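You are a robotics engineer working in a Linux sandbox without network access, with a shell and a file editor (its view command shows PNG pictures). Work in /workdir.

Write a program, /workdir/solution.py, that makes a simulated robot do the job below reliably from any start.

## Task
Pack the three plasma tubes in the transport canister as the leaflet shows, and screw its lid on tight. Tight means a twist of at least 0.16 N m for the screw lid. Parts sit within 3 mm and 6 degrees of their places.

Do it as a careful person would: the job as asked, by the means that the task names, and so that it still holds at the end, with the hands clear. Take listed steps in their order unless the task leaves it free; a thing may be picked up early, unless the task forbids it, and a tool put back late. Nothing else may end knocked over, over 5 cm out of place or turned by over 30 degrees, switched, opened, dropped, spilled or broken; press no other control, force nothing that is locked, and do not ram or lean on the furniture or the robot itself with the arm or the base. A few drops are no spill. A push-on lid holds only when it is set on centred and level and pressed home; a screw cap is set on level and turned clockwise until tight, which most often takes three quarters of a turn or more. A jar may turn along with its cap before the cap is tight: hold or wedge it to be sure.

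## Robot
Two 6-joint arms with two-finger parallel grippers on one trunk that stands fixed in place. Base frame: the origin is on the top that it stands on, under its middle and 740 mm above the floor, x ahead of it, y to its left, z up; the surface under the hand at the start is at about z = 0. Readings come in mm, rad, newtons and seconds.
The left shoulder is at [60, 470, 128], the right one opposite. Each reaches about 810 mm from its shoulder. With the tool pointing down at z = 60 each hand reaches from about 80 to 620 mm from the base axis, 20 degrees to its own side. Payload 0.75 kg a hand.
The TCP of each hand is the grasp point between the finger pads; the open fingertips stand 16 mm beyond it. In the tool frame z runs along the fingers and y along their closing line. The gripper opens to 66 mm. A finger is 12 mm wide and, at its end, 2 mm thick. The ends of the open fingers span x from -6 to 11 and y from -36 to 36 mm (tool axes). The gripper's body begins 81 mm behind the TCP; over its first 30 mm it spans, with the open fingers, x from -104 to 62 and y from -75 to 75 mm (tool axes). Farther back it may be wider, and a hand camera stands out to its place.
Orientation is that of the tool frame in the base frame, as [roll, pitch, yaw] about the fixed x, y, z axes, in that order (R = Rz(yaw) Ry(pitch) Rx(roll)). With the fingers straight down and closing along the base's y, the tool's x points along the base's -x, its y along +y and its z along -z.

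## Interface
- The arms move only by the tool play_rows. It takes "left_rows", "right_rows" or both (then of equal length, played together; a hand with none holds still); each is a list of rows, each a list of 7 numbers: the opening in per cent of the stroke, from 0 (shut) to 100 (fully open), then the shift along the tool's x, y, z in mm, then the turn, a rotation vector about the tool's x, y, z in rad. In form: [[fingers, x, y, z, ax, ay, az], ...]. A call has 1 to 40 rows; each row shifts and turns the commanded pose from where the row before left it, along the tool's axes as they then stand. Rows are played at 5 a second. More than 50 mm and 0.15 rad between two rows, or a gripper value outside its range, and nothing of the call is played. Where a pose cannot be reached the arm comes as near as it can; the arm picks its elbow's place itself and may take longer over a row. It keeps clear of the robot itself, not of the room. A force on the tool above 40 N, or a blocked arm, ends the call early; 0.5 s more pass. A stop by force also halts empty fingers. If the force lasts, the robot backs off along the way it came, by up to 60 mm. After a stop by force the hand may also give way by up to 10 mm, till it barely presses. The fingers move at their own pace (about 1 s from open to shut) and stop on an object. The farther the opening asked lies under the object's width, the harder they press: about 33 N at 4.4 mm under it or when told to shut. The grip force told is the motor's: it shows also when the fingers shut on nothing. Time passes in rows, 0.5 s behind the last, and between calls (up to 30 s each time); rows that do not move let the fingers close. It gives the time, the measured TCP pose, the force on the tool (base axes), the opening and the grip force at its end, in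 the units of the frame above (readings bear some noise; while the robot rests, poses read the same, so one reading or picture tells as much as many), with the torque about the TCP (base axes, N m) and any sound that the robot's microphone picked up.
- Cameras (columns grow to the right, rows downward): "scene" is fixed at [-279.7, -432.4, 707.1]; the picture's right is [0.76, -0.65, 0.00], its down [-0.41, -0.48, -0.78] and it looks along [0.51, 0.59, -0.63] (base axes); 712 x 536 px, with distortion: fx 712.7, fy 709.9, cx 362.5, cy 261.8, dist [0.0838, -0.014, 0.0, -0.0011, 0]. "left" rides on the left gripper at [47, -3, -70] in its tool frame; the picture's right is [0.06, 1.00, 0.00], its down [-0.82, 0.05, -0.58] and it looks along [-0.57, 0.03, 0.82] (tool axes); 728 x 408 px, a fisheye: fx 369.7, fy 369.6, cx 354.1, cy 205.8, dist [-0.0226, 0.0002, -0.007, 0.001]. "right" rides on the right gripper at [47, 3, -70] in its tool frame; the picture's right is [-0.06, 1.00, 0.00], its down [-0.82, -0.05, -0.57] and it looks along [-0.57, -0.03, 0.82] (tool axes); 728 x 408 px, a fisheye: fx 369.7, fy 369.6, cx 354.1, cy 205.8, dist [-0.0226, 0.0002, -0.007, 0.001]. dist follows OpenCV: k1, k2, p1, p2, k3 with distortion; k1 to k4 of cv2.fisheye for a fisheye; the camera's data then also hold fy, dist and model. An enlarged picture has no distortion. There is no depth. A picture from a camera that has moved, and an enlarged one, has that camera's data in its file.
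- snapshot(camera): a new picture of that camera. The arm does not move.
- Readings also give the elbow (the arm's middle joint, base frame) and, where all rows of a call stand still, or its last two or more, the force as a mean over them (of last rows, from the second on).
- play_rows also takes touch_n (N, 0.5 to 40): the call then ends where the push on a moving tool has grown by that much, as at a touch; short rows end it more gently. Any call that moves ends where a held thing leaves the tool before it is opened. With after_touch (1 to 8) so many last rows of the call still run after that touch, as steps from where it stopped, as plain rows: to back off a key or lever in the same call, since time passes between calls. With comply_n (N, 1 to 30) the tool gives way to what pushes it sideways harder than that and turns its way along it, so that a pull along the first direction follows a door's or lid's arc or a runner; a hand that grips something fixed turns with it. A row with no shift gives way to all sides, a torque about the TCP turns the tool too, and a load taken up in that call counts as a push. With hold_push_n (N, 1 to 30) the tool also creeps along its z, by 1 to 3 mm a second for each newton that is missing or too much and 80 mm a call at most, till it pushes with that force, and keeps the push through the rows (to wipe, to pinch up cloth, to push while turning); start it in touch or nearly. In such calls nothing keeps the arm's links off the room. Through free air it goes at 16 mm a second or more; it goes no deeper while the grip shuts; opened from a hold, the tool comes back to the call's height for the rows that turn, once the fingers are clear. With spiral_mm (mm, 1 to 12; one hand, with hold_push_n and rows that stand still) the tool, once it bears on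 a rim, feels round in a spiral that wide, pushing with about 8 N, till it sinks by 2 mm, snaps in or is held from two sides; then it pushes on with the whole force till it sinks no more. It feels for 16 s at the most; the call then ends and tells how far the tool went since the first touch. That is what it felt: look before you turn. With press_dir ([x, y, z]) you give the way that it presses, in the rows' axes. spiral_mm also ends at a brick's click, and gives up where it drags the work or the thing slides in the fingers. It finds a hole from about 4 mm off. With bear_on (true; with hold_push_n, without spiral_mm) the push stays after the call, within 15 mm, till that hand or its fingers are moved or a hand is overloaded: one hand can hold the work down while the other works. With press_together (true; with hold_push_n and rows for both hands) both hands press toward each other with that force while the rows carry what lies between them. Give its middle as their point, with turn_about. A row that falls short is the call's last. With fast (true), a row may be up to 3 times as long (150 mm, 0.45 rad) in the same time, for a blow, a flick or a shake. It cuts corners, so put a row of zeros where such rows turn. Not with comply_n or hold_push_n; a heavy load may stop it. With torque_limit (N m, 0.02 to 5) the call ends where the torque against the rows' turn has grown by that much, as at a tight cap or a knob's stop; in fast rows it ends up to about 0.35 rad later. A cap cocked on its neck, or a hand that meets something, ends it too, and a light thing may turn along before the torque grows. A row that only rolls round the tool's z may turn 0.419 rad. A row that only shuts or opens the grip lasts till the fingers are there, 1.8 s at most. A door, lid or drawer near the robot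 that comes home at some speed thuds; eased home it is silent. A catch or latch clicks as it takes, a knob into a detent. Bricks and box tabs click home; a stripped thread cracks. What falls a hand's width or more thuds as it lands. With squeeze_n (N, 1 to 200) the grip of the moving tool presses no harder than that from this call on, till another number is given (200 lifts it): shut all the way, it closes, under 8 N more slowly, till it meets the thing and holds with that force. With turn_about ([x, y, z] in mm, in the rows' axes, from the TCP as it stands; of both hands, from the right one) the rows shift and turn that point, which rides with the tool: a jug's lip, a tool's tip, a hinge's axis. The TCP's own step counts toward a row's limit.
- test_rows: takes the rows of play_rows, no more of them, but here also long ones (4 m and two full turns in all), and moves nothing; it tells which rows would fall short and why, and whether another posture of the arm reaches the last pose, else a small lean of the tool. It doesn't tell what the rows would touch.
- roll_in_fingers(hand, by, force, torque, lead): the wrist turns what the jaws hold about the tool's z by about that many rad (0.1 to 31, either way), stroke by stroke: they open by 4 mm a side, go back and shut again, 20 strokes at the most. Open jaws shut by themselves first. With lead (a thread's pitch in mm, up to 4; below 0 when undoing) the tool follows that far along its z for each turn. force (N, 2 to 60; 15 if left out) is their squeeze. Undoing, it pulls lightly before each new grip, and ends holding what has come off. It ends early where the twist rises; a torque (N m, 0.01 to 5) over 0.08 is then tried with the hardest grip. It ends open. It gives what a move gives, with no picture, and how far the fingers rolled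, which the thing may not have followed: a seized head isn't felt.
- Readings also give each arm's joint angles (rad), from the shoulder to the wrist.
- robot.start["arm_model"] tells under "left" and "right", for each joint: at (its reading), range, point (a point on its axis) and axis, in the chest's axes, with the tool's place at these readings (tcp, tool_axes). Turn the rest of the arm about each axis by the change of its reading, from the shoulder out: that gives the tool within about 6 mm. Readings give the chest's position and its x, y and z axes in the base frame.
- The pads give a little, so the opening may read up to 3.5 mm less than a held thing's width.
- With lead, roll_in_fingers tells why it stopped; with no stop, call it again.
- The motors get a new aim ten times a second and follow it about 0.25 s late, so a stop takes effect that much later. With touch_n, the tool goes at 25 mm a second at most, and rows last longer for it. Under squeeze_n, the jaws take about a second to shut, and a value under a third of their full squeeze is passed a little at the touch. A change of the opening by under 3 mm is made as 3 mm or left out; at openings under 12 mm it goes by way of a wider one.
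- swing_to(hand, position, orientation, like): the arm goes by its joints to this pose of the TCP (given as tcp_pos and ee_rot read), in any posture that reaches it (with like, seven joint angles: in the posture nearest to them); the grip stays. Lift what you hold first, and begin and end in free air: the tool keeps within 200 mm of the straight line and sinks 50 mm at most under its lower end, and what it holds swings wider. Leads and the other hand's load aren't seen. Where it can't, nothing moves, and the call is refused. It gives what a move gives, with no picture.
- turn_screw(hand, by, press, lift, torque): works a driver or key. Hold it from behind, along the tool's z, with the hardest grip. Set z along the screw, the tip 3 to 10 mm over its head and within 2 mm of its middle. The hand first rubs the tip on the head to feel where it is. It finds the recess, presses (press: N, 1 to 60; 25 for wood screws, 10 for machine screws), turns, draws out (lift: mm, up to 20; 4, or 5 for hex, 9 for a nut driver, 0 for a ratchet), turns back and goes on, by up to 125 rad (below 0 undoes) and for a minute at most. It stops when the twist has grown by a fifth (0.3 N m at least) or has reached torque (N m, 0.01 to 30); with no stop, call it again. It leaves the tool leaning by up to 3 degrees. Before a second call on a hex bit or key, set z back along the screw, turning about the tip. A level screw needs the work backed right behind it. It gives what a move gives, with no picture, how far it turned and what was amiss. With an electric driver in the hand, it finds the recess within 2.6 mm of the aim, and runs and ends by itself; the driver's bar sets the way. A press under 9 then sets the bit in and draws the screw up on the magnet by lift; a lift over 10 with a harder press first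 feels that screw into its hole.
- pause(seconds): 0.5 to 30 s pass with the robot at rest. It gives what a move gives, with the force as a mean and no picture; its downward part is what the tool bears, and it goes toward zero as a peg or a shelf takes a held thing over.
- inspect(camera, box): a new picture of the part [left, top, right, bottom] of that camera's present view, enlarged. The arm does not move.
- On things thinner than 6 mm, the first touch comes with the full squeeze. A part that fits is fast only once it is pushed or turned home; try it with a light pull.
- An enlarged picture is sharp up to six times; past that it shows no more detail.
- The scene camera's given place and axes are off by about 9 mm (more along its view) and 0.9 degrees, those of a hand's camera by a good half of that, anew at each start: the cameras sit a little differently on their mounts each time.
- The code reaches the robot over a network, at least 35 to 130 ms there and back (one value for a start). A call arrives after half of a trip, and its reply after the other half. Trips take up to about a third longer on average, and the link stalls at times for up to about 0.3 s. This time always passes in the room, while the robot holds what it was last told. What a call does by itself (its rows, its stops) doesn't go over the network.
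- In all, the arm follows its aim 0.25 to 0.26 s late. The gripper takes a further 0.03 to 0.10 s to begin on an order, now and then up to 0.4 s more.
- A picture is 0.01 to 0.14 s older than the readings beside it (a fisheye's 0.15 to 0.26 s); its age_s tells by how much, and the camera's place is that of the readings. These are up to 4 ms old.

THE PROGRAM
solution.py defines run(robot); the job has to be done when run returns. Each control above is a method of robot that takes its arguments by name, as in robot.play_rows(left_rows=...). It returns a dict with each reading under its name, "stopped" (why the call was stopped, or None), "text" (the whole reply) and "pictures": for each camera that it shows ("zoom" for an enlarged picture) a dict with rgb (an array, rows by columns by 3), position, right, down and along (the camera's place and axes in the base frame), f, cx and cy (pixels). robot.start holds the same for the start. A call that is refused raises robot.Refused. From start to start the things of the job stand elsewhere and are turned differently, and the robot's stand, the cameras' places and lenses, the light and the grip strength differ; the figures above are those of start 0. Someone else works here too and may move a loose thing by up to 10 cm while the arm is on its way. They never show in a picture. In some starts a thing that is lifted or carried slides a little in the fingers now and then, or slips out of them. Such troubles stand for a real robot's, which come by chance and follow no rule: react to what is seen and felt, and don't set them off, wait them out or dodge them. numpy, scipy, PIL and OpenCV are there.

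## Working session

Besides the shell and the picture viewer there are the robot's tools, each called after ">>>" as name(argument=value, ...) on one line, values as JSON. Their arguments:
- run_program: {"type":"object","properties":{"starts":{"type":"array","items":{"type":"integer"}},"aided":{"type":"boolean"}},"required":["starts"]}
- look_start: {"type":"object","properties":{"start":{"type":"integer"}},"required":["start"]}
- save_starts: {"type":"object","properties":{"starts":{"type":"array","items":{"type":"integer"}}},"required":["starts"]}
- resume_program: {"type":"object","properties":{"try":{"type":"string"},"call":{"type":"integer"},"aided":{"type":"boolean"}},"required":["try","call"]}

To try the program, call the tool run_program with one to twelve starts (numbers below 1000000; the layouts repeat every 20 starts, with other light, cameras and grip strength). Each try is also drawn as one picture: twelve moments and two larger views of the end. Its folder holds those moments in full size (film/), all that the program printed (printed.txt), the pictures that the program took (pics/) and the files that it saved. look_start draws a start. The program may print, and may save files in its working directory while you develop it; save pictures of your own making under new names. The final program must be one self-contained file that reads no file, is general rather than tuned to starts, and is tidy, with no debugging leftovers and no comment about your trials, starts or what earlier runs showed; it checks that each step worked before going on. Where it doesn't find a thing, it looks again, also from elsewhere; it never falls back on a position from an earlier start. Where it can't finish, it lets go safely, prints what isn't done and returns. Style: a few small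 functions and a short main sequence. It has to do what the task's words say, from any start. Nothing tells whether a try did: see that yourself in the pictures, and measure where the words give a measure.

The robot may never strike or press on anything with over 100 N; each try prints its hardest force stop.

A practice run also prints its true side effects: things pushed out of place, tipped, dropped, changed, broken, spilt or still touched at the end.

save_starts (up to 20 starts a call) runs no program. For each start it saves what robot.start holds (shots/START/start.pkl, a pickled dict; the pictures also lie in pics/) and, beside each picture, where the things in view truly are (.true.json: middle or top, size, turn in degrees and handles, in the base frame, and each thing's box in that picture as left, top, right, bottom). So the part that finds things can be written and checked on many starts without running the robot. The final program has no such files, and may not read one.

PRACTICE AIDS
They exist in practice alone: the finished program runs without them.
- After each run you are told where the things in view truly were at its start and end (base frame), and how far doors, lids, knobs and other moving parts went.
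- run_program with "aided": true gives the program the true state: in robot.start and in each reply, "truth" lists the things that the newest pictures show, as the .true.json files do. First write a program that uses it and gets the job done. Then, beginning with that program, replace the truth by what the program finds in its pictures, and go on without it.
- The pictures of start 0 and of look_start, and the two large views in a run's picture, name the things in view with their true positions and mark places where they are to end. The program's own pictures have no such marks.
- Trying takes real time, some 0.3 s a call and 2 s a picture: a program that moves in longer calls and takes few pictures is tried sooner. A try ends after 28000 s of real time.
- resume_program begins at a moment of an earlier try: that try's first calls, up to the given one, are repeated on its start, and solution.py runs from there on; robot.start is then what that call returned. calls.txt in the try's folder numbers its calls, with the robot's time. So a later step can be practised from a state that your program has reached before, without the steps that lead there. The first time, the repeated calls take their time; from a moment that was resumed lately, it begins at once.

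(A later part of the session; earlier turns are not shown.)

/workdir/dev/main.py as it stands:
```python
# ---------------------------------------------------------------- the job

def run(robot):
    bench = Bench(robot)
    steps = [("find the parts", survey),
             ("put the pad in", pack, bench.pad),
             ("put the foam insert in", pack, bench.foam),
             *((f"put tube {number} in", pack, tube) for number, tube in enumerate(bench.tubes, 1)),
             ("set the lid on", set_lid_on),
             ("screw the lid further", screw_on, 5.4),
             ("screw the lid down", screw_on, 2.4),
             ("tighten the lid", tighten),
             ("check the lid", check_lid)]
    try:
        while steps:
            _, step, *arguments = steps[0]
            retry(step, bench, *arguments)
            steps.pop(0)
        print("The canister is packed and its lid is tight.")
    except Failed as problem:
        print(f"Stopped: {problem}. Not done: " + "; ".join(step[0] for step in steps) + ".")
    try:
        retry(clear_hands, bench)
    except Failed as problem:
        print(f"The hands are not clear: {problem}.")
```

>>> run_program(starts=[67,85,82,86,89,90,91,92,95,97,99,80], aided=true)

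```text
start 67: the program ran to its end; ended at 24 s after 12 calls; force stops 0; side effects: none; picture: runs/035_start67/film.png
truly, at the start (base frame, mm): transport canister middle [150.0, -119.0, 31.0], turned -106.0 degrees; absorbent pad middle [67.0, 121.0, 18.0], turned 168.0 degrees; foam insert middle [248.0, 203.0, 25.0], turned -126.0 degrees; plasma tube middle [108.0, 73.0, 51.0], turned -93.0 degrees; plasma tube middle [148.0, 72.0, 51.0], turned -93.0 degrees; plasma tube middle [188.0, 70.0, 51.0], turned -93.0 degrees; screw lid middle [94.0, -245.0, 35.0], turned 95.0 degrees; canister leaflet middle [413.0, -137.0, 133.0], turned -104.0 degrees; tube board middle [144.0, 112.0, 19.0], turned -93.0 degrees; lid board middle [161.0, -302.0, 7.0], turned -96.0 degrees
truly, at the end (base frame, mm): transport canister middle [150.0, -119.0, 31.0], turned -106.0 degrees; absorbent pad middle [67.0, 121.0, 18.0], turned 168.0 degrees; foam insert middle [248.0, 203.0, 25.0], turned -126.0 degrees; plasma tube middle [108.0, 73.0, 51.0], turned -93.0 degrees; plasma tube middle [148.0, 72.0, 51.0], turned -93.0 degrees; plasma tube middle [188.0, 70.0, 51.0], turned -93.0 degrees; screw lid middle [94.0, -245.0, 35.0], turned 95.0 degrees; lid board middle [161.0, -302.0, 7.0], turned -96.0 degrees; tube board middle [144.0, 112.0, 19.0], turned -93.0 degrees; canister leaflet middle [413.0, -137.0, 133.0], turned -104.0 degrees
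CRASH  *a, **k)
              ~~~~~^^^^^^^^^^^^
  File "solution.py", line 1638, in _rwu
    say('  see', part.name, fp(r.pose), r.share, r.visible, 'FLIP' * (r.pose[:3, 2] @ found.pose[:3, 2] < 0), tru(part.name, r.pose[:3, 3]))
                                                            ~~~~~~~^~~~~~~~~~~~~~~~~~~~~~~~~~~~~~~~~~~~~~~~~
TypeError: can't multiply sequence by non-int of type 'numpy.bool'

start 85: the program ran to its end; ended at 21 s after 11 calls; force stops 0; side effects: none; picture: runs/035_start85/film.png
truly, at the start (base frame, mm): transport canister middle [112.0, -29.0, 31.0], turned -83.0 degrees; absorbent pad middle [55.0, 135.0, 15.0], turned 136.0 degrees; foam insert middle [173.0, 279.0, 25.0], turned 34.0 degrees; plasma tube middle [112.0, 108.0, 51.0], turned -96.0 degrees; plasma tube middle [151.0, 104.0, 51.0], turned -96.0 degrees; plasma tube middle [191.0, 100.0, 51.0], turned -96.0 degrees; screw lid middle [78.0, -293.0, 37.0], turned -110.0 degrees; canister leaflet middle [380.0, 60.0, 133.0], turned -91.0 degrees; tube board middle [151.0, 144.0, 19.0], turned -96.0 degrees; lid board middle [29.0, -246.0, 7.0], turned -81.0 degrees
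truly, at the end (base frame, mm): transport canister middle [112.0, -29.0, 31.0], turned -83.0 degrees; absorbent pad middle [55.0, 135.0, 15.0], turned 136.0 degrees; foam insert middle [173.0, 279.0, 25.0], turned 34.0 degrees; plasma tube middle [112.0, 108.0, 51.0], turned -96.0 degrees; plasma tube middle [151.0, 104.0, 51.0], turned -96.0 degrees; plasma tube middle [191.0, 100.0, 51.0], turned -96.0 degrees; screw lid middle [78.0, -293.0, 37.0], turned -110.0 degrees; tube board middle [151.0, 144.0, 19.0], turned -96.0 degrees; lid board middle [29.0, -246.0, 7.0], turned -81.0 degrees; canister leaflet middle [380.0, 60.0, 133.0], turned -91.0 degrees
CRASH  *a, **k)
              ~~~~~^^^^^^^^^^^^
  File "solution.py", line 1638, in _rwu
    say('  see', part.name, fp(r.pose), r.share, r.visible, 'FLIP' * (r.pose[:3, 2] @ found.pose[:3, 2] < 0), tru(part.name, r.pose[:3, 3]))
                                                            ~~~~~~~^~~~~~~~~~~~~~~~~~~~~~~~~~~~~~~~~~~~~~~~~
TypeError: can't multiply sequence by non-int of type 'numpy.bool'

start 82: the program ran to its end; ended at 20 s after 11 calls; force stops 0; side effects: none; picture: runs/035_start82/film.png
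truly, at the start (base frame, mm): transport canister middle [101.0, -89.0, 31.0], turned -127.0 degrees; absorbent pad middle [43.0, 230.0, 18.0], turned 20.0 degrees; foam insert middle [175.0, 271.0, 30.0], turned -48.0 degrees; plasma tube middle [88.0, 132.0, 51.0], turned -87.0 degrees; plasma tube middle [128.0, 134.0, 51.0], turned -87.0 degrees; plasma tube middle [168.0, 136.0, 51.0], turned -87.0 degrees; screw lid middle [131.0, -206.0, 34.0], turned -111.0 degrees; canister leaflet middle [355.0, -152.0, 133.0], turned -84.0 degrees; tube board middle [121.0, 174.0, 19.0], turned -87.0 degrees; lid board middle [51.0, -278.0, 7.0], turned -78.0 degrees
truly, at the end (base frame, mm): transport canister middle [101.0, -89.0, 31.0], turned -127.0 degrees; absorbent pad middle [43.0, 230.0, 18.0], turned 20.0 degrees; foam insert middle [175.0, 271.0, 30.0], turned -48.0 degrees; plasma tube middle [128.0, 134.0, 51.0], turned -87.0 degrees; plasma tube middle [168.0, 136.0, 51.0], turned -87.0 degrees; screw lid middle [131.0, -206.0, 34.0], turned -111.0 degrees; lid board middle [51.0, -278.0, 7.0], turned -78.0 degrees; tube board middle [121.0, 174.0, 19.0], turned -87.0 degrees; canister leaflet middle [355.0, -152.0, 133.0], turned -84.0 degrees
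CRASH  *a, **k)
              ~~~~~^^^^^^^^^^^^
  File "solution.py", line 1638, in _rwu
    say('  see', part.name, fp(r.pose), r.share, r.visible, 'FLIP' * (r.pose[:3, 2] @ found.pose[:3, 2] < 0), tru(part.name, r.pose[:3, 3]))
                                                            ~~~~~~~^~~~~~~~~~~~~~~~~~~~~~~~~~~~~~~~~~~~~~~~~
TypeError: can't multiply sequence by non-int of type 'numpy.bool'

start 86: the program ran to its end; ended at 21 s after 11 calls; force stops 0; side effects: none; picture: runs/035_start86/film.png
truly, at the start (base frame, mm): transport canister middle [126.0, -59.0, 31.0], turned -69.0 degrees; absorbent pad middle [21.0, 148.0, 18.0], turned -151.0 degrees; foam insert middle [176.0, 287.0, 30.0], turned -25.0 degrees; plasma tube middle [75.0, 129.0, 51.0], turned -76.0 degrees; plasma tube middle [114.0, 138.0, 51.0], turned -76.0 degrees; plasma tube middle [153.0, 148.0, 51.0], turned -76.0 degrees; screw lid middle [93.0, -288.0, 37.0], turned 121.0 degrees; canister leaflet middle [390.0, -60.0, 133.0], turned -102.0 degrees; tube board middle [100.0, 176.0, 19.0], turned -76.0 degrees; lid board middle [146.0, -245.0, 7.0], turned -94.0 degrees
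truly, at the end (base frame, mm): transport canister middle [126.0, -59.0, 31.0], turned -69.0 degrees; absorbent pad middle [21.0, 148.0, 18.0], turned -151.0 degrees; foam insert middle [176.0, 287.0, 30.0], turned -25.0 degrees; plasma tube middle [75.0, 129.0, 51.0], turned -76.0 degrees; plasma tube middle [114.0, 138.0, 51.0], turned -76.0 degrees; plasma tube middle [153.0, 148.0, 51.0], turned -76.0 degrees; screw lid middle [93.0, -288.0, 37.0], turned 121.0 degrees; lid board middle [146.0, -245.0, 7.0], turned -94.0 degrees; tube board middle [100.0, 176.0, 19.0], turned -76.0 degrees; canister leaflet middle [390.0, -60.0, 133.0], turned -102.0 degrees
CRASH  *a, **k)
              ~~~~~^^^^^^^^^^^^
  File "solution.py", line 1638, in _rwu
    say('  see', part.name, fp(r.pose), r.share, r.visible, 'FLIP' * (r.pose[:3, 2] @ found.pose[:3, 2] < 0), tru(part.name, r.pose[:3, 3]))
                                                            ~~~~~~~^~~~~~~~~~~~~~~~~~~~~~~~~~~~~~~~~~~~~~~~~
TypeError: can't multiply sequence by non-int of type 'numpy.bool'

start 89: the program ran to its end; ended at 23 s after 11 calls; force stops 0; side effects: none; picture: runs/035_start89/film.png
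truly, at the start (base frame, mm): transport canister middle [193.0, -27.0, 31.0], turned -59.0 degrees; absorbent pad middle [131.0, 274.0, 16.0], turned -120.0 degrees; foam insert middle [206.0, 262.0, 32.0], turned 123.0 degrees; plasma tube middle [55.0, 168.0, 51.0], turned -104.0 degrees; plasma tube middle [94.0, 159.0, 51.0], turned -104.0 degrees; plasma tube middle [133.0, 149.0, 51.0], turned -104.0 degrees; screw lid middle [97.0, -212.0, 35.0], turned 167.0 degrees; canister leaflet middle [411.0, 51.0, 133.0], turned -80.0 degrees; lid board middle [180.0, -197.0, 7.0], turned -118.0 degrees; tube board middle [99.0, 199.0, 19.0], turned -104.0 degrees
truly, at the end (base frame, mm): transport canister middle [193.0, -27.0, 31.0], turned -59.0 degrees; absorbent pad middle [131.0, 274.0, 16.0], turned -120.0 degrees; foam insert middle [206.0, 262.0, 32.0], turned 123.0 degrees; plasma tube middle [55.0, 168.0, 51.0], turned -104.0 degrees; plasma tube middle [94.0, 159.0, 51.0], turned -104.0 degrees; plasma tube middle [133.0, 149.0, 51.0], turned -104.0 degrees; screw lid middle [97.0, -212.0, 35.0], turned 167.0 degrees; lid board middle [180.0, -197.0, 7.0], turned -118.0 degrees; tube board middle [99.0, 199.0, 19.0], turned -104.0 degrees; canister leaflet middle [411.0, 51.0, 133.0], turned -80.0 degrees
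CRASH  *a, **k)
              ~~~~~^^^^^^^^^^^^
  File "solution.py", line 1638, in _rwu
    say('  see', part.name, fp(r.pose), r.share, r.visible, 'FLIP' * (r.pose[:3, 2] @ found.pose[:3, 2] < 0), tru(part.name, r.pose[:3, 3]))
                                                            ~~~~~~~^~~~~~~~~~~~~~~~~~~~~~~~~~~~~~~~~~~~~~~~~
TypeError: can't multiply sequence by non-int of type 'numpy.bool'

start 90: the program ran to its end; ended at 22 s after 11 calls; force stops 0; side effects: none; picture: runs/035_start90/film.png
truly, at the start (base frame, mm): transport canister middle [184.0, 6.0, 31.0], turned -82.0 degrees; absorbent pad middle [77.0, 278.0, 18.0], turned 103.0 degrees; foam insert middle [258.0, 293.0, 25.0], turned 90.0 degrees; plasma tube middle [113.0, 170.0, 51.0], turned -90.0 degrees; plasma tube middle [153.0, 170.0, 51.0], turned -90.0 degrees; plasma tube middle [193.0, 170.0, 51.0], turned -90.0 degrees; screw lid middle [173.0, -202.0, 36.0], turned 42.0 degrees; canister leaflet middle [401.0, -25.0, 133.0], turned -96.0 degrees; lid board middle [98.0, -176.0, 7.0], turned -75.0 degrees; tube board middle [148.0, 210.0, 19.0], turned -90.0 degrees
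truly, at the end (base frame, mm): transport canister middle [184.0, 6.0, 31.0], turned -82.0 degrees; absorbent pad middle [77.0, 278.0, 18.0], turned 103.0 degrees; foam insert middle [258.0, 293.0, 25.0], turned 90.0 degrees; plasma tube middle [113.0, 170.0, 51.0], turned -90.0 degrees; plasma tube middle [153.0, 170.0, 51.0], turned -90.0 degrees; plasma tube middle [193.0, 170.0, 51.0], turned -90.0 degrees; screw lid middle [173.0, -202.0, 36.0], turned 42.0 degrees; lid board middle [98.0, -176.0, 7.0], turned -75.0 degrees; tube board middle [148.0, 210.0, 19.0], turned -90.0 degrees; canister leaflet middle [401.0, -25.0, 133.0], turned -96.0 degrees
CRASH  *a, **k)
              ~~~~~^^^^^^^^^^^^
  File "solution.py", line 1638, in _rwu
    say('  see', part.name, fp(r.pose), r.share, r.visible, 'FLIP' * (r.pose[:3, 2] @ found.pose[:3, 2] < 0), tru(part.name, r.pose[:3, 3]))
                                                            ~~~~~~~^~~~~~~~~~~~~~~~~~~~~~~~~~~~~~~~~~~~~~~~~
TypeError: can't multiply sequence by non-int of type 'numpy.bool'

start 91: the program ran to its end; ended at 30 s after 13 calls; force stops 0; side effects: none; picture: runs/035_start91/film.png
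truly, at the start (base frame, mm): transport canister middle [88.0, 46.0, 31.0], turned -89.0 degrees; absorbent pad middle [3.0, 279.0, 18.0], turned -17.0 degrees; foam insert middle [189.0, 349.0, 30.0], turned 161.0 degrees; plasma tube middle [50.0, 220.0, 51.0], turned -90.0 degrees; plasma tube middle [90.0, 220.0, 51.0], turned -90.0 degrees; plasma tube middle [130.0, 220.0, 51.0], turned -90.0 degrees; screw lid middle [66.0, -110.0, 41.0], turned 85.0 degrees; tube board middle [85.0, 260.0, 19.0], turned -90.0 degrees; canister leaflet middle [355.0, -45.0, 133.0], turned -84.0 degrees
truly, at the end (base frame, mm): transport canister middle [88.0, 46.0, 31.0], turned -89.0 degrees; absorbent pad middle [3.0, 279.0, 18.0], turned -17.0 degrees; foam insert middle [189.0, 349.0, 30.0], turned 161.0 degrees; plasma tube middle [50.0, 220.0, 51.0], turned -90.0 degrees; plasma tube middle [90.0, 220.0, 51.0], turned -90.0 degrees; plasma tube middle [130.0, 220.0, 51.0], turned -90.0 degrees; screw lid middle [66.0, -110.0, 41.0], turned 85.0 degrees; lid board middle [33.0, -140.0, 7.0], turned -90.0 degrees; tube board middle [85.0, 260.0, 19.0], turned -90.0 degrees; canister leaflet middle [355.0, -45.0, 133.0], turned -84.0 degrees
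CRASH  *a, **k)
              ~~~~~^^^^^^^^^^^^
  File "solution.py", line 1638, in _rwu
    say('  see', part.name, fp(r.pose), r.share, r.visible, 'FLIP' * (r.pose[:3, 2] @ found.pose[:3, 2] < 0), tru(part.name, r.pose[:3, 3]))
                                                            ~~~~~~~^~~~~~~~~~~~~~~~~~~~~~~~~~~~~~~~~~~~~~~~~
TypeError: can't multiply sequence by non-int of type 'numpy.bool'

start 92: the program ran to its end; ended at 22 s after 11 calls; force stops 0; side effects: none; picture: runs/035_start92/film.png
truly, at the start (base frame, mm): transport canister middle [202.0, -77.0, 31.0], turned -88.0 degrees; absorbent pad middle [63.0, 179.0, 18.0], turned -175.0 degrees; foam insert middle [255.0, 224.0, 25.0], turned -41.0 degrees; plasma tube middle [110.0, 120.0, 51.0], turned -91.0 degrees; plasma tube middle [150.0, 120.0, 51.0], turned -91.0 degrees; plasma tube middle [190.0, 119.0, 51.0], turned -91.0 degrees; screw lid middle [174.0, -187.0, 42.0], turned 59.0 degrees; canister leaflet middle [447.0, -103.0, 133.0], turned -85.0 degrees; lid board middle [190.0, -220.0, 7.0], turned -105.0 degrees; tube board middle [145.0, 160.0, 19.0], turned -91.0 degrees
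truly, at the end (base frame, mm): transport canister middle [202.0, -77.0, 31.0], turned -88.0 degrees; absorbent pad middle [63.0, 179.0, 18.0], turned -175.0 degrees; foam insert middle [255.0, 224.0, 25.0], turned -41.0 degrees; plasma tube middle [110.0, 120.0, 51.0], turned -91.0 degrees; plasma tube middle [150.0, 120.0, 51.0], turned -91.0 degrees; plasma tube middle [190.0, 119.0, 51.0], turned -91.0 degrees; screw lid middle [179.0, -185.0, 42.0], turned 57.0 degrees; tube board middle [145.0, 160.0, 19.0], turned -91.0 degrees; canister leaflet middle [447.0, -103.0, 133.0], turned -85.0 degrees; lid board middle [195.0, -220.0, 7.0], turned -109.0 degrees
CRASH  *a, **k)
              ~~~~~^^^^^^^^^^^^
  File "solution.py", line 1638, in _rwu
    say('  see', part.name, fp(r.pose), r.share, r.visible, 'FLIP' * (r.pose[:3, 2] @ found.pose[:3, 2] < 0), tru(part.name, r.pose[:3, 3]))
                                                            ~~~~~~~^~~~~~~~~~~~~~~~~~~~~~~~~~~~~~~~~~~~~~~~~
TypeError: can't multiply sequence by non-int of type 'numpy.bool'

start 95: the program ran to its end; ended at 24 s after 11 calls; force stops 0; side effects: none; picture: runs/035_start95/film.png
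truly, at the start (base frame, mm): transport canister middle [143.0, -28.0, 31.0], turned -81.0 degrees; absorbent pad middle [67.0, 139.0, 15.0], turned 108.0 degrees; foam insert middle [229.0, 290.0, 32.0], turned 111.0 degrees; plasma tube middle [128.0, 165.0, 51.0], turned -92.0 degrees; plasma tube middle [168.0, 164.0, 51.0], turned -92.0 degrees; plasma tube middle [208.0, 162.0, 51.0], turned -92.0 degrees; screw lid middle [247.0, -176.0, 30.0], turned 94.0 degrees; canister leaflet middle [438.0, -18.0, 133.0], turned -80.0 degrees; tube board middle [164.0, 204.0, 19.0], turned -92.0 degrees; lid board middle [151.0, -171.0, 7.0], turned -88.0 degrees
truly, at the end (base frame, mm): transport canister middle [143.0, -28.0, 31.0], turned -81.0 degrees; absorbent pad middle [67.0, 139.0, 15.0], turned 108.0 degrees; foam insert middle [229.0, 290.0, 32.0], turned 111.0 degrees; plasma tube middle [128.0, 165.0, 51.0], turned -92.0 degrees; plasma tube middle [168.0, 164.0, 51.0], turned -92.0 degrees; plasma tube middle [208.0, 162.0, 51.0], turned -92.0 degrees; screw lid middle [247.0, -176.0, 30.0], turned 94.0 degrees; lid board middle [151.0, -171.0, 7.0], turned -88.0 degrees; tube board middle [164.0, 204.0, 19.0], turned -92.0 degrees; canister leaflet middle [438.0, -18.0, 133.0], turned -80.0 degrees
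CRASH  *a, **k)
              ~~~~~^^^^^^^^^^^^
  File "solution.py", line 1638, in _rwu
    say('  see', part.name, fp(r.pose), r.share, r.visible, 'FLIP' * (r.pose[:3, 2] @ found.pose[:3, 2] < 0), tru(part.name, r.pose[:3, 3]))
                                                            ~~~~~~~^~~~~~~~~~~~~~~~~~~~~~~~~~~~~~~~~~~~~~~~~
TypeError: can't multiply sequence by non-int of type 'numpy.bool'

start 97: the program ran to its end; ended at 28 s after 13 calls; force stops 0; side effects: none; picture: runs/035_start97/film.png
truly, at the start (base frame, mm): transport canister middle [207.0, -105.0, 31.0], turned -64.0 degrees; absorbent pad middle [120.0, 122.0, 18.0], turned -80.0 degrees; foam insert middle [212.0, 204.0, 30.0], turned -32.0 degrees; plasma tube middle [132.0, 53.0, 51.0], turned -80.0 degrees; plasma tube middle [172.0, 60.0, 51.0], turned -80.0 degrees; plasma tube middle [211.0, 67.0, 51.0], turned -80.0 degrees; screw lid middle [100.0, -273.0, 37.0], turned 74.0 degrees; canister leaflet middle [387.0, -147.0, 133.0], turned -87.0 degrees; tube board middle [160.0, 99.0, 19.0], turned -80.0 degrees; lid board middle [176.0, -276.0, 7.0], turned -104.0 degrees
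truly, at the end (base frame, mm): transport canister middle [207.0, -105.0, 31.0], turned -64.0 degrees; absorbent pad middle [120.0, 122.0, 18.0], turned -80.0 degrees; foam insert middle [212.0, 204.0, 30.0], turned -32.0 degrees; plasma tube middle [132.0, 53.0, 51.0], turned -80.0 degrees; plasma tube middle [172.0, 60.0, 51.0], turned -80.0 degrees; plasma tube middle [211.0, 67.0, 51.0], turned -80.0 degrees; screw lid middle [100.0, -273.0, 37.0], turned 74.0 degrees; tube board middle [160.0, 99.0, 19.0], turned -80.0 degrees; canister leaflet middle [387.0, -147.0, 133.0], turned -87.0 degrees; lid board middle [176.0, -276.0, 7.0], turned -104.0 degrees
CRASH  *a, **k)
              ~~~~~^^^^^^^^^^^^
  File "solution.py", line 1638, in _rwu
    say('  see', part.name, fp(r.pose), r.share, r.visible, 'FLIP' * (r.pose[:3, 2] @ found.pose[:3, 2] < 0), tru(part.name, r.pose[:3, 3]))
                                                            ~~~~~~~^~~~~~~~~~~~~~~~~~~~~~~~~~~~~~~~~~~~~~~~~
TypeError: can't multiply sequence by non-int of type 'numpy.bool'

start 99: the program ran to its end; ended at 31 s after 13 calls; force stops 0; side effects: none; picture: runs/035_start99/film.png
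truly, at the start (base frame, mm): transport canister middle [134.0, 26.0, 31.0], turned -62.0 degrees; absorbent pad middle [7.0, 259.0, 16.0], turned 173.0 degrees; foam insert middle [200.0, 306.0, 25.0], turned 158.0 degrees; plasma tube middle [103.0, 170.0, 51.0], turned -90.0 degrees; plasma tube middle [143.0, 170.0, 51.0], turned -90.0 degrees; screw lid middle [49.0, -191.0, 35.0], turned -135.0 degrees; canister leaflet middle [370.0, 83.0, 133.0], turned -95.0 degrees; tube board middle [98.0, 210.0, 19.0], turned -90.0 degrees
truly, at the end (base frame, mm): transport canister middle [134.0, 26.0, 31.0], turned -62.0 degrees; absorbent pad middle [7.0, 259.0, 16.0], turned 173.0 degrees; foam insert middle [200.0, 306.0, 25.0], turned 158.0 degrees; plasma tube middle [63.0, 170.0, 51.0], turned -90.0 degrees; plasma tube middle [103.0, 170.0, 51.0], turned -90.0 degrees; plasma tube middle [143.0, 170.0, 51.0], turned -90.0 degrees; screw lid middle [49.0, -191.0, 35.0], turned -135.0 degrees; lid board middle [127.0, -142.0, 7.0], turned -98.0 degrees; tube board middle [98.0, 210.0, 19.0], turned -90.0 degrees; canister leaflet middle [370.0, 83.0, 133.0], turned -95.0 degrees
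CRASH  *a, **k)
              ~~~~~^^^^^^^^^^^^
  File "solution.py", line 1638, in _rwu
    say('  see', part.name, fp(r.pose), r.share, r.visible, 'FLIP' * (r.pose[:3, 2] @ found.pose[:3, 2] < 0), tru(part.name, r.pose[:3, 3]))
                                                            ~~~~~~~^~~~~~~~~~~~~~~~~~~~~~~~~~~~~~~~~~~~~~~~~
TypeError: can't multiply sequence by non-int of type 'numpy.bool'

start 80: the program ran to its end; ended at 25 s after 11 calls; force stops 0; side effects: none; picture: runs/035_start80/film.png
truly, at the start (base frame, mm): transport canister middle [179.0, 17.0, 31.0], turned -112.0 degrees; absorbent pad middle [112.0, 249.0, 18.0], turned -91.0 degrees; foam insert middle [262.0, 267.0, 25.0], turned 132.0 degrees; plasma tube middle [110.0, 179.0, 51.0], turned -91.0 degrees; plasma tube middle [150.0, 178.0, 51.0], turned -91.0 degrees; plasma tube middle [190.0, 177.0, 51.0], turned -91.0 degrees; screw lid middle [245.0, -232.0, 30.0], turned 177.0 degrees; canister leaflet middle [429.0, -20.0, 133.0], turned -111.0 degrees; tube board middle [146.0, 218.0, 19.0], turned -91.0 degrees; lid board middle [142.0, -187.0, 7.0], turned -99.0 degrees
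truly, at the end (base frame, mm): transport canister middle [179.0, 17.0, 31.0], turned -112.0 degrees; absorbent pad middle [112.0, 249.0, 18.0], turned -91.0 degrees; foam insert middle [262.0, 267.0, 25.0], turned 132.0 degrees; plasma tube middle [110.0, 179.0, 51.0], turned -91.0 degrees; plasma tube middle [150.0, 178.0, 51.0], turned -91.0 degrees; plasma tube middle [190.0, 177.0, 51.0], turned -91.0 degrees; screw lid middle [245.0, -232.0, 30.0], turned 177.0 degrees; tube board middle [146.0, 218.0, 19.0], turned -91.0 degrees; lid board middle [142.0, -187.0, 7.0], turned -99.0 degrees; canister leaflet middle [429.0, -20.0, 133.0], turned -111.0 degrees
CRASH  *a, **k)
              ~~~~~^^^^^^^^^^^^
  File "solution.py", line 1638, in _rwu
    say('  see', part.name, fp(r.pose), r.share, r.visible, 'FLIP' * (r.pose[:3, 2] @ found.pose[:3, 2] < 0), tru(part.name, r.pose[:3, 3]))
                                                            ~~~~~~~^~~~~~~~~~~~~~~~~~~~~~~~~~~~~~~~~~~~~~~~~
TypeError: can't multiply sequence by non-int of type 'numpy.bool'
```

```bash
cd /workdir && cat dev/debug.py && cat dev/build.sh && wc -l dev/*.py
```

```text
# ---- development logging
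import pickle, time
np.set_printoptions(precision=2, suppress=True, linewidth=200)
LOG, TEXT, STATE, MOVES = [], [], {'n': 0}, []
def say(*a):
    TEXT.append(f"[{STATE['n']} p{len(LOG)-1} t{STATE.get('t',0):.0f}] " + " ".join(f"{x:.2f}" if isinstance(x, (float, np.floating)) else str(x) for x in a))
_print = print
def print(*a):
    say('PRINT', *a); _print(*a)
class Spy:
    def __init__(s, robot):
        s._r, s.start, s.Refused = robot, robot.start, robot.Refused
        STATE['truth'] = robot.start.get('truth')
    def __getattr__(s, name):
        def call(**kw):
            STATE['n'] += 1
            r = getattr(s._r, name)(**kw)
            if r.get('truth') and r.get('pictures'): STATE['truth'] = r['truth']
            if 'time_s' in r: STATE['read'] = {k: v for k, v in r.items() if k not in ('pictures', 'truth')}; STATE['t'] = r['time_s']
            if 'out of reach' in r['text']: say('SHORT', [l[:230] for l in r['text'].split('\n') if 'out of reach' in l])
            if r.get('stopped'): say('STOPPED', name, r['stopped'][:200])
            snd = [l[:160] for l in r['text'].split('\n') if l.strip() and not l.startswith(('left', 'right', 'time_s', 'chest', 'stop')) and name not in ('inspect', 'snapshot')]
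            if snd and name != 'swing_to': say('TEXT', snd)
            if name in ('inspect', 'snapshot'):
                p = dict(list(r['pictures'].values())[0]); p['jpg'] = cv2.imencode('.jpg', p.pop('rgb')[:, :, ::-1], [1, 95, cv2.IMWRITE_JPEG_SAMPLING_FACTOR, cv2.IMWRITE_JPEG_SAMPLING_FACTOR_444])[1].tobytes()
                LOG.append(dict(n=STATE['n'], cam=kw['camera'], pic=p, truth=r.get('truth'), read=STATE.get('read'), fits=[], step=STATE.get('step')))
            return r
        return call
def fp(T): return 'None' if T is None else f"{np.round(T[:3,3],1)} ax{np.round(T[:3,2],2)}"
def tru(name, near=None):
    T = [t for t in STATE['truth'] or [] if name.split()[0] in t['name'] and 'board' not in t['name'] and 'leaflet' not in t['name']]
    if near is not None: T.sort(key=lambda t: np.linalg.norm(np.array(t['centre'][:2]) - near[:2]))
    return f"T{T[0]['centre']} t{T[0]['tilt']} y{T[0]['yaw']}" if T else ''
def wrap(owner, name, after=None, before=None):
    old = getattr(owner, name) if owner else globals()[name]
    def new(*a, **k):
        if before: before(*a, **k)
        r = old(*a, **k)
        if after: after(r, *a, **k)
        return r
    setattr(owner, name, new) if owner else globals().__setitem__(name, new)
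def _looked(v, self, *a):
    v.entry = LOG[-1]; v.entry['view'] = dict(eye=v.eye, axes=v.axes)
    LOG[-1].update(tool=self.pose(), mount=self.mount.copy(), gap=self.gap, q=self.q.copy(), offsets=self.offsets.copy(), args=a)
wrap(Arm, 'look', _looked)
def _fitted(r, view, model, *a, **k):
    e = getattr(view, 'entry', LOG[-1])
    e['fits'].append((view.project(apply(r.pose, model(apply(inv(r.pose), view.eye)).points)).astype(np.float32), r.share))
    e['hidden'] = np.packbits(view.hidden[::4, ::4]); STATE['fit'] = r
wrap(None, 'fit', _fitted)
def _rwu(r, view, part, found):
    getattr(view, 'entry', LOG[-1])['fits'].append((view.project(apply(r.pose, part.edges(apply(inv(r.pose), view.eye)).points)).astype(np.float32), r.share))
    say('  see', part.name, fp(r.pose), r.share, r.visible, 'FLIP' * (r.pose[:3, 2] @ found.pose[:3, 2] < 0), tru(part.name, r.pose[:3, 3]))
wrap(None, 'right_way_up', _rwu)
wrap(Arm, 'find_mount', lambda r, a: say('mount', a.name, STATE['fit'].share))
wrap(None, 'calibrate', lambda r, b, a: say('calib', a.name, a.offsets / DEG, b.canister.place))
wrap(None, 'check_load', lambda r, a: say('  load', fp(a.held), STATE['fit'].share, STATE['fit'].visible, 'gap', a.gap))
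wrap(None, 'close_on', lambda r, b, a, t, h, p: say('  gripped', a.name, t.part.name, 'gap', a.gap, 'cost', p.cost, 'bend', p.bend, 'off', (inv(t.pose) @ a.pose() @ h)[:3, 3], 'q', a.q))
wrap(None, 'lower', lambda r, a, g: say('  lowered', (a.pose() - g)[:3, 3], STATE['read'][a.name + '_ft_force']), lambda a, g: say('  hover', (a.pose() - g)[:3, 3]))
wrap(None, 'excess', lambda r, b, t: say('  excess', t.part.name, r, tru(t.part.name, inside(b, t, 50))))
wrap(None, 'see_holes', lambda r, b, a: say('  holes', np.degrees(np.arctan2(b.holes[1, 0], b.holes[0, 0]))))
wrap(None, 'stand', lambda r, a: say('  stood'))
wrap(None, 'pry', lambda r, a: say('  pried'))
wrap(None, 'plan_tightening', lambda r, *a: say('  tightening', r[0].name, r[1].cost, r[1].bend, r[3].cost, r[4] - r[0].heading(a[0].lid.place)))
wrap(None, 'twist_tight', lambda r, a: say('  twist', r, STATE.pop('tz')))
wrap(Arm, 'roll_to', lambda r, a, j: STATE.setdefault('tz', []).append(a.torque))
def _step(step, *a, **k):
    STATE['step'] = step.__name__; say('STEP', *(x.part.name for x in a if isinstance(x, Thing)), *[n for n, f in globals().items() if f is step][:1])
wrap(None, 'retry', None, _step)
def _played(r, self, rows, **k):
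    n = self.name; R = STATE['read']
    MOVES.append(dict(n=STATE['n'], arm=n, aim=self.aim.copy(), q=self.q.copy(), at=self.pose()[:3, 3], F=R[n+'_ft_force'], T=R[n+'_wrist_torque'], gap=self.gap))
wrap(Arm, 'play', _played)
_run = run
def run(robot):
    t0 = time.time()
    try:
        _run(Spy(robot))
    except Exception:
        import traceback; say(traceback.format_exc()); _print('CRASH', traceback.format_exc()[-400:])
    say('END real', time.time() - t0)
    pickle.dump(LOG, open('log.pkl', 'wb')); pickle.dump(MOVES, open('moves.pkl', 'wb')); open('say.txt', 'w').write("\n".join(TEXT) + "\n")
wrap(None, 'agree', lambda r, b, p: say('agree', p[0] - p[1], b.left.offsets[0] / DEG, b.right.offsets[0] / DEG))
#!/bin/bash
# build.sh main.py [final]
cd /workdir
if [ "$2" = final ]; then cat dev/p[0-9]_*.py $1 > solution.py; else cat dev/p[0-9]_*.py $1 dev/debug.py > solution.py; fi
python3 -m py_compile solution.py && wc -l solution.py
    20 dev/core.py
    85 dev/debug.py
    29 dev/exp0.py
    26 dev/exp_reach.py
    21 dev/fitkin.py
    22 dev/kin0.py
    11 dev/layouts.py
    28 dev/lg.py
    12 dev/loads.py
    25 dev/main.py
    25 dev/main_ease.py
    10 dev/multi.py
     5 dev/mv.py
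   150 dev/p1_geometry.py
   168 dev/p2_edges.py
    74 dev/p3_parts.py
   104 dev/p4_find.py
   267 dev/p5_arm.py
   259 dev/p6_bench.py
   233 dev/p7_handle.py
   303 dev/p8_pack.py
     6 dev/plan.py
    14 dev/plot.py
    18 dev/sheet.py
     6 dev/sub.py
    73 dev/t_base.py
    21 dev/t_close.py
   113 dev/t_phys.py
    19 dev/t_servo.py
    60 dev/truecam.py
    39 dev/vis0.py
  2246 total
```

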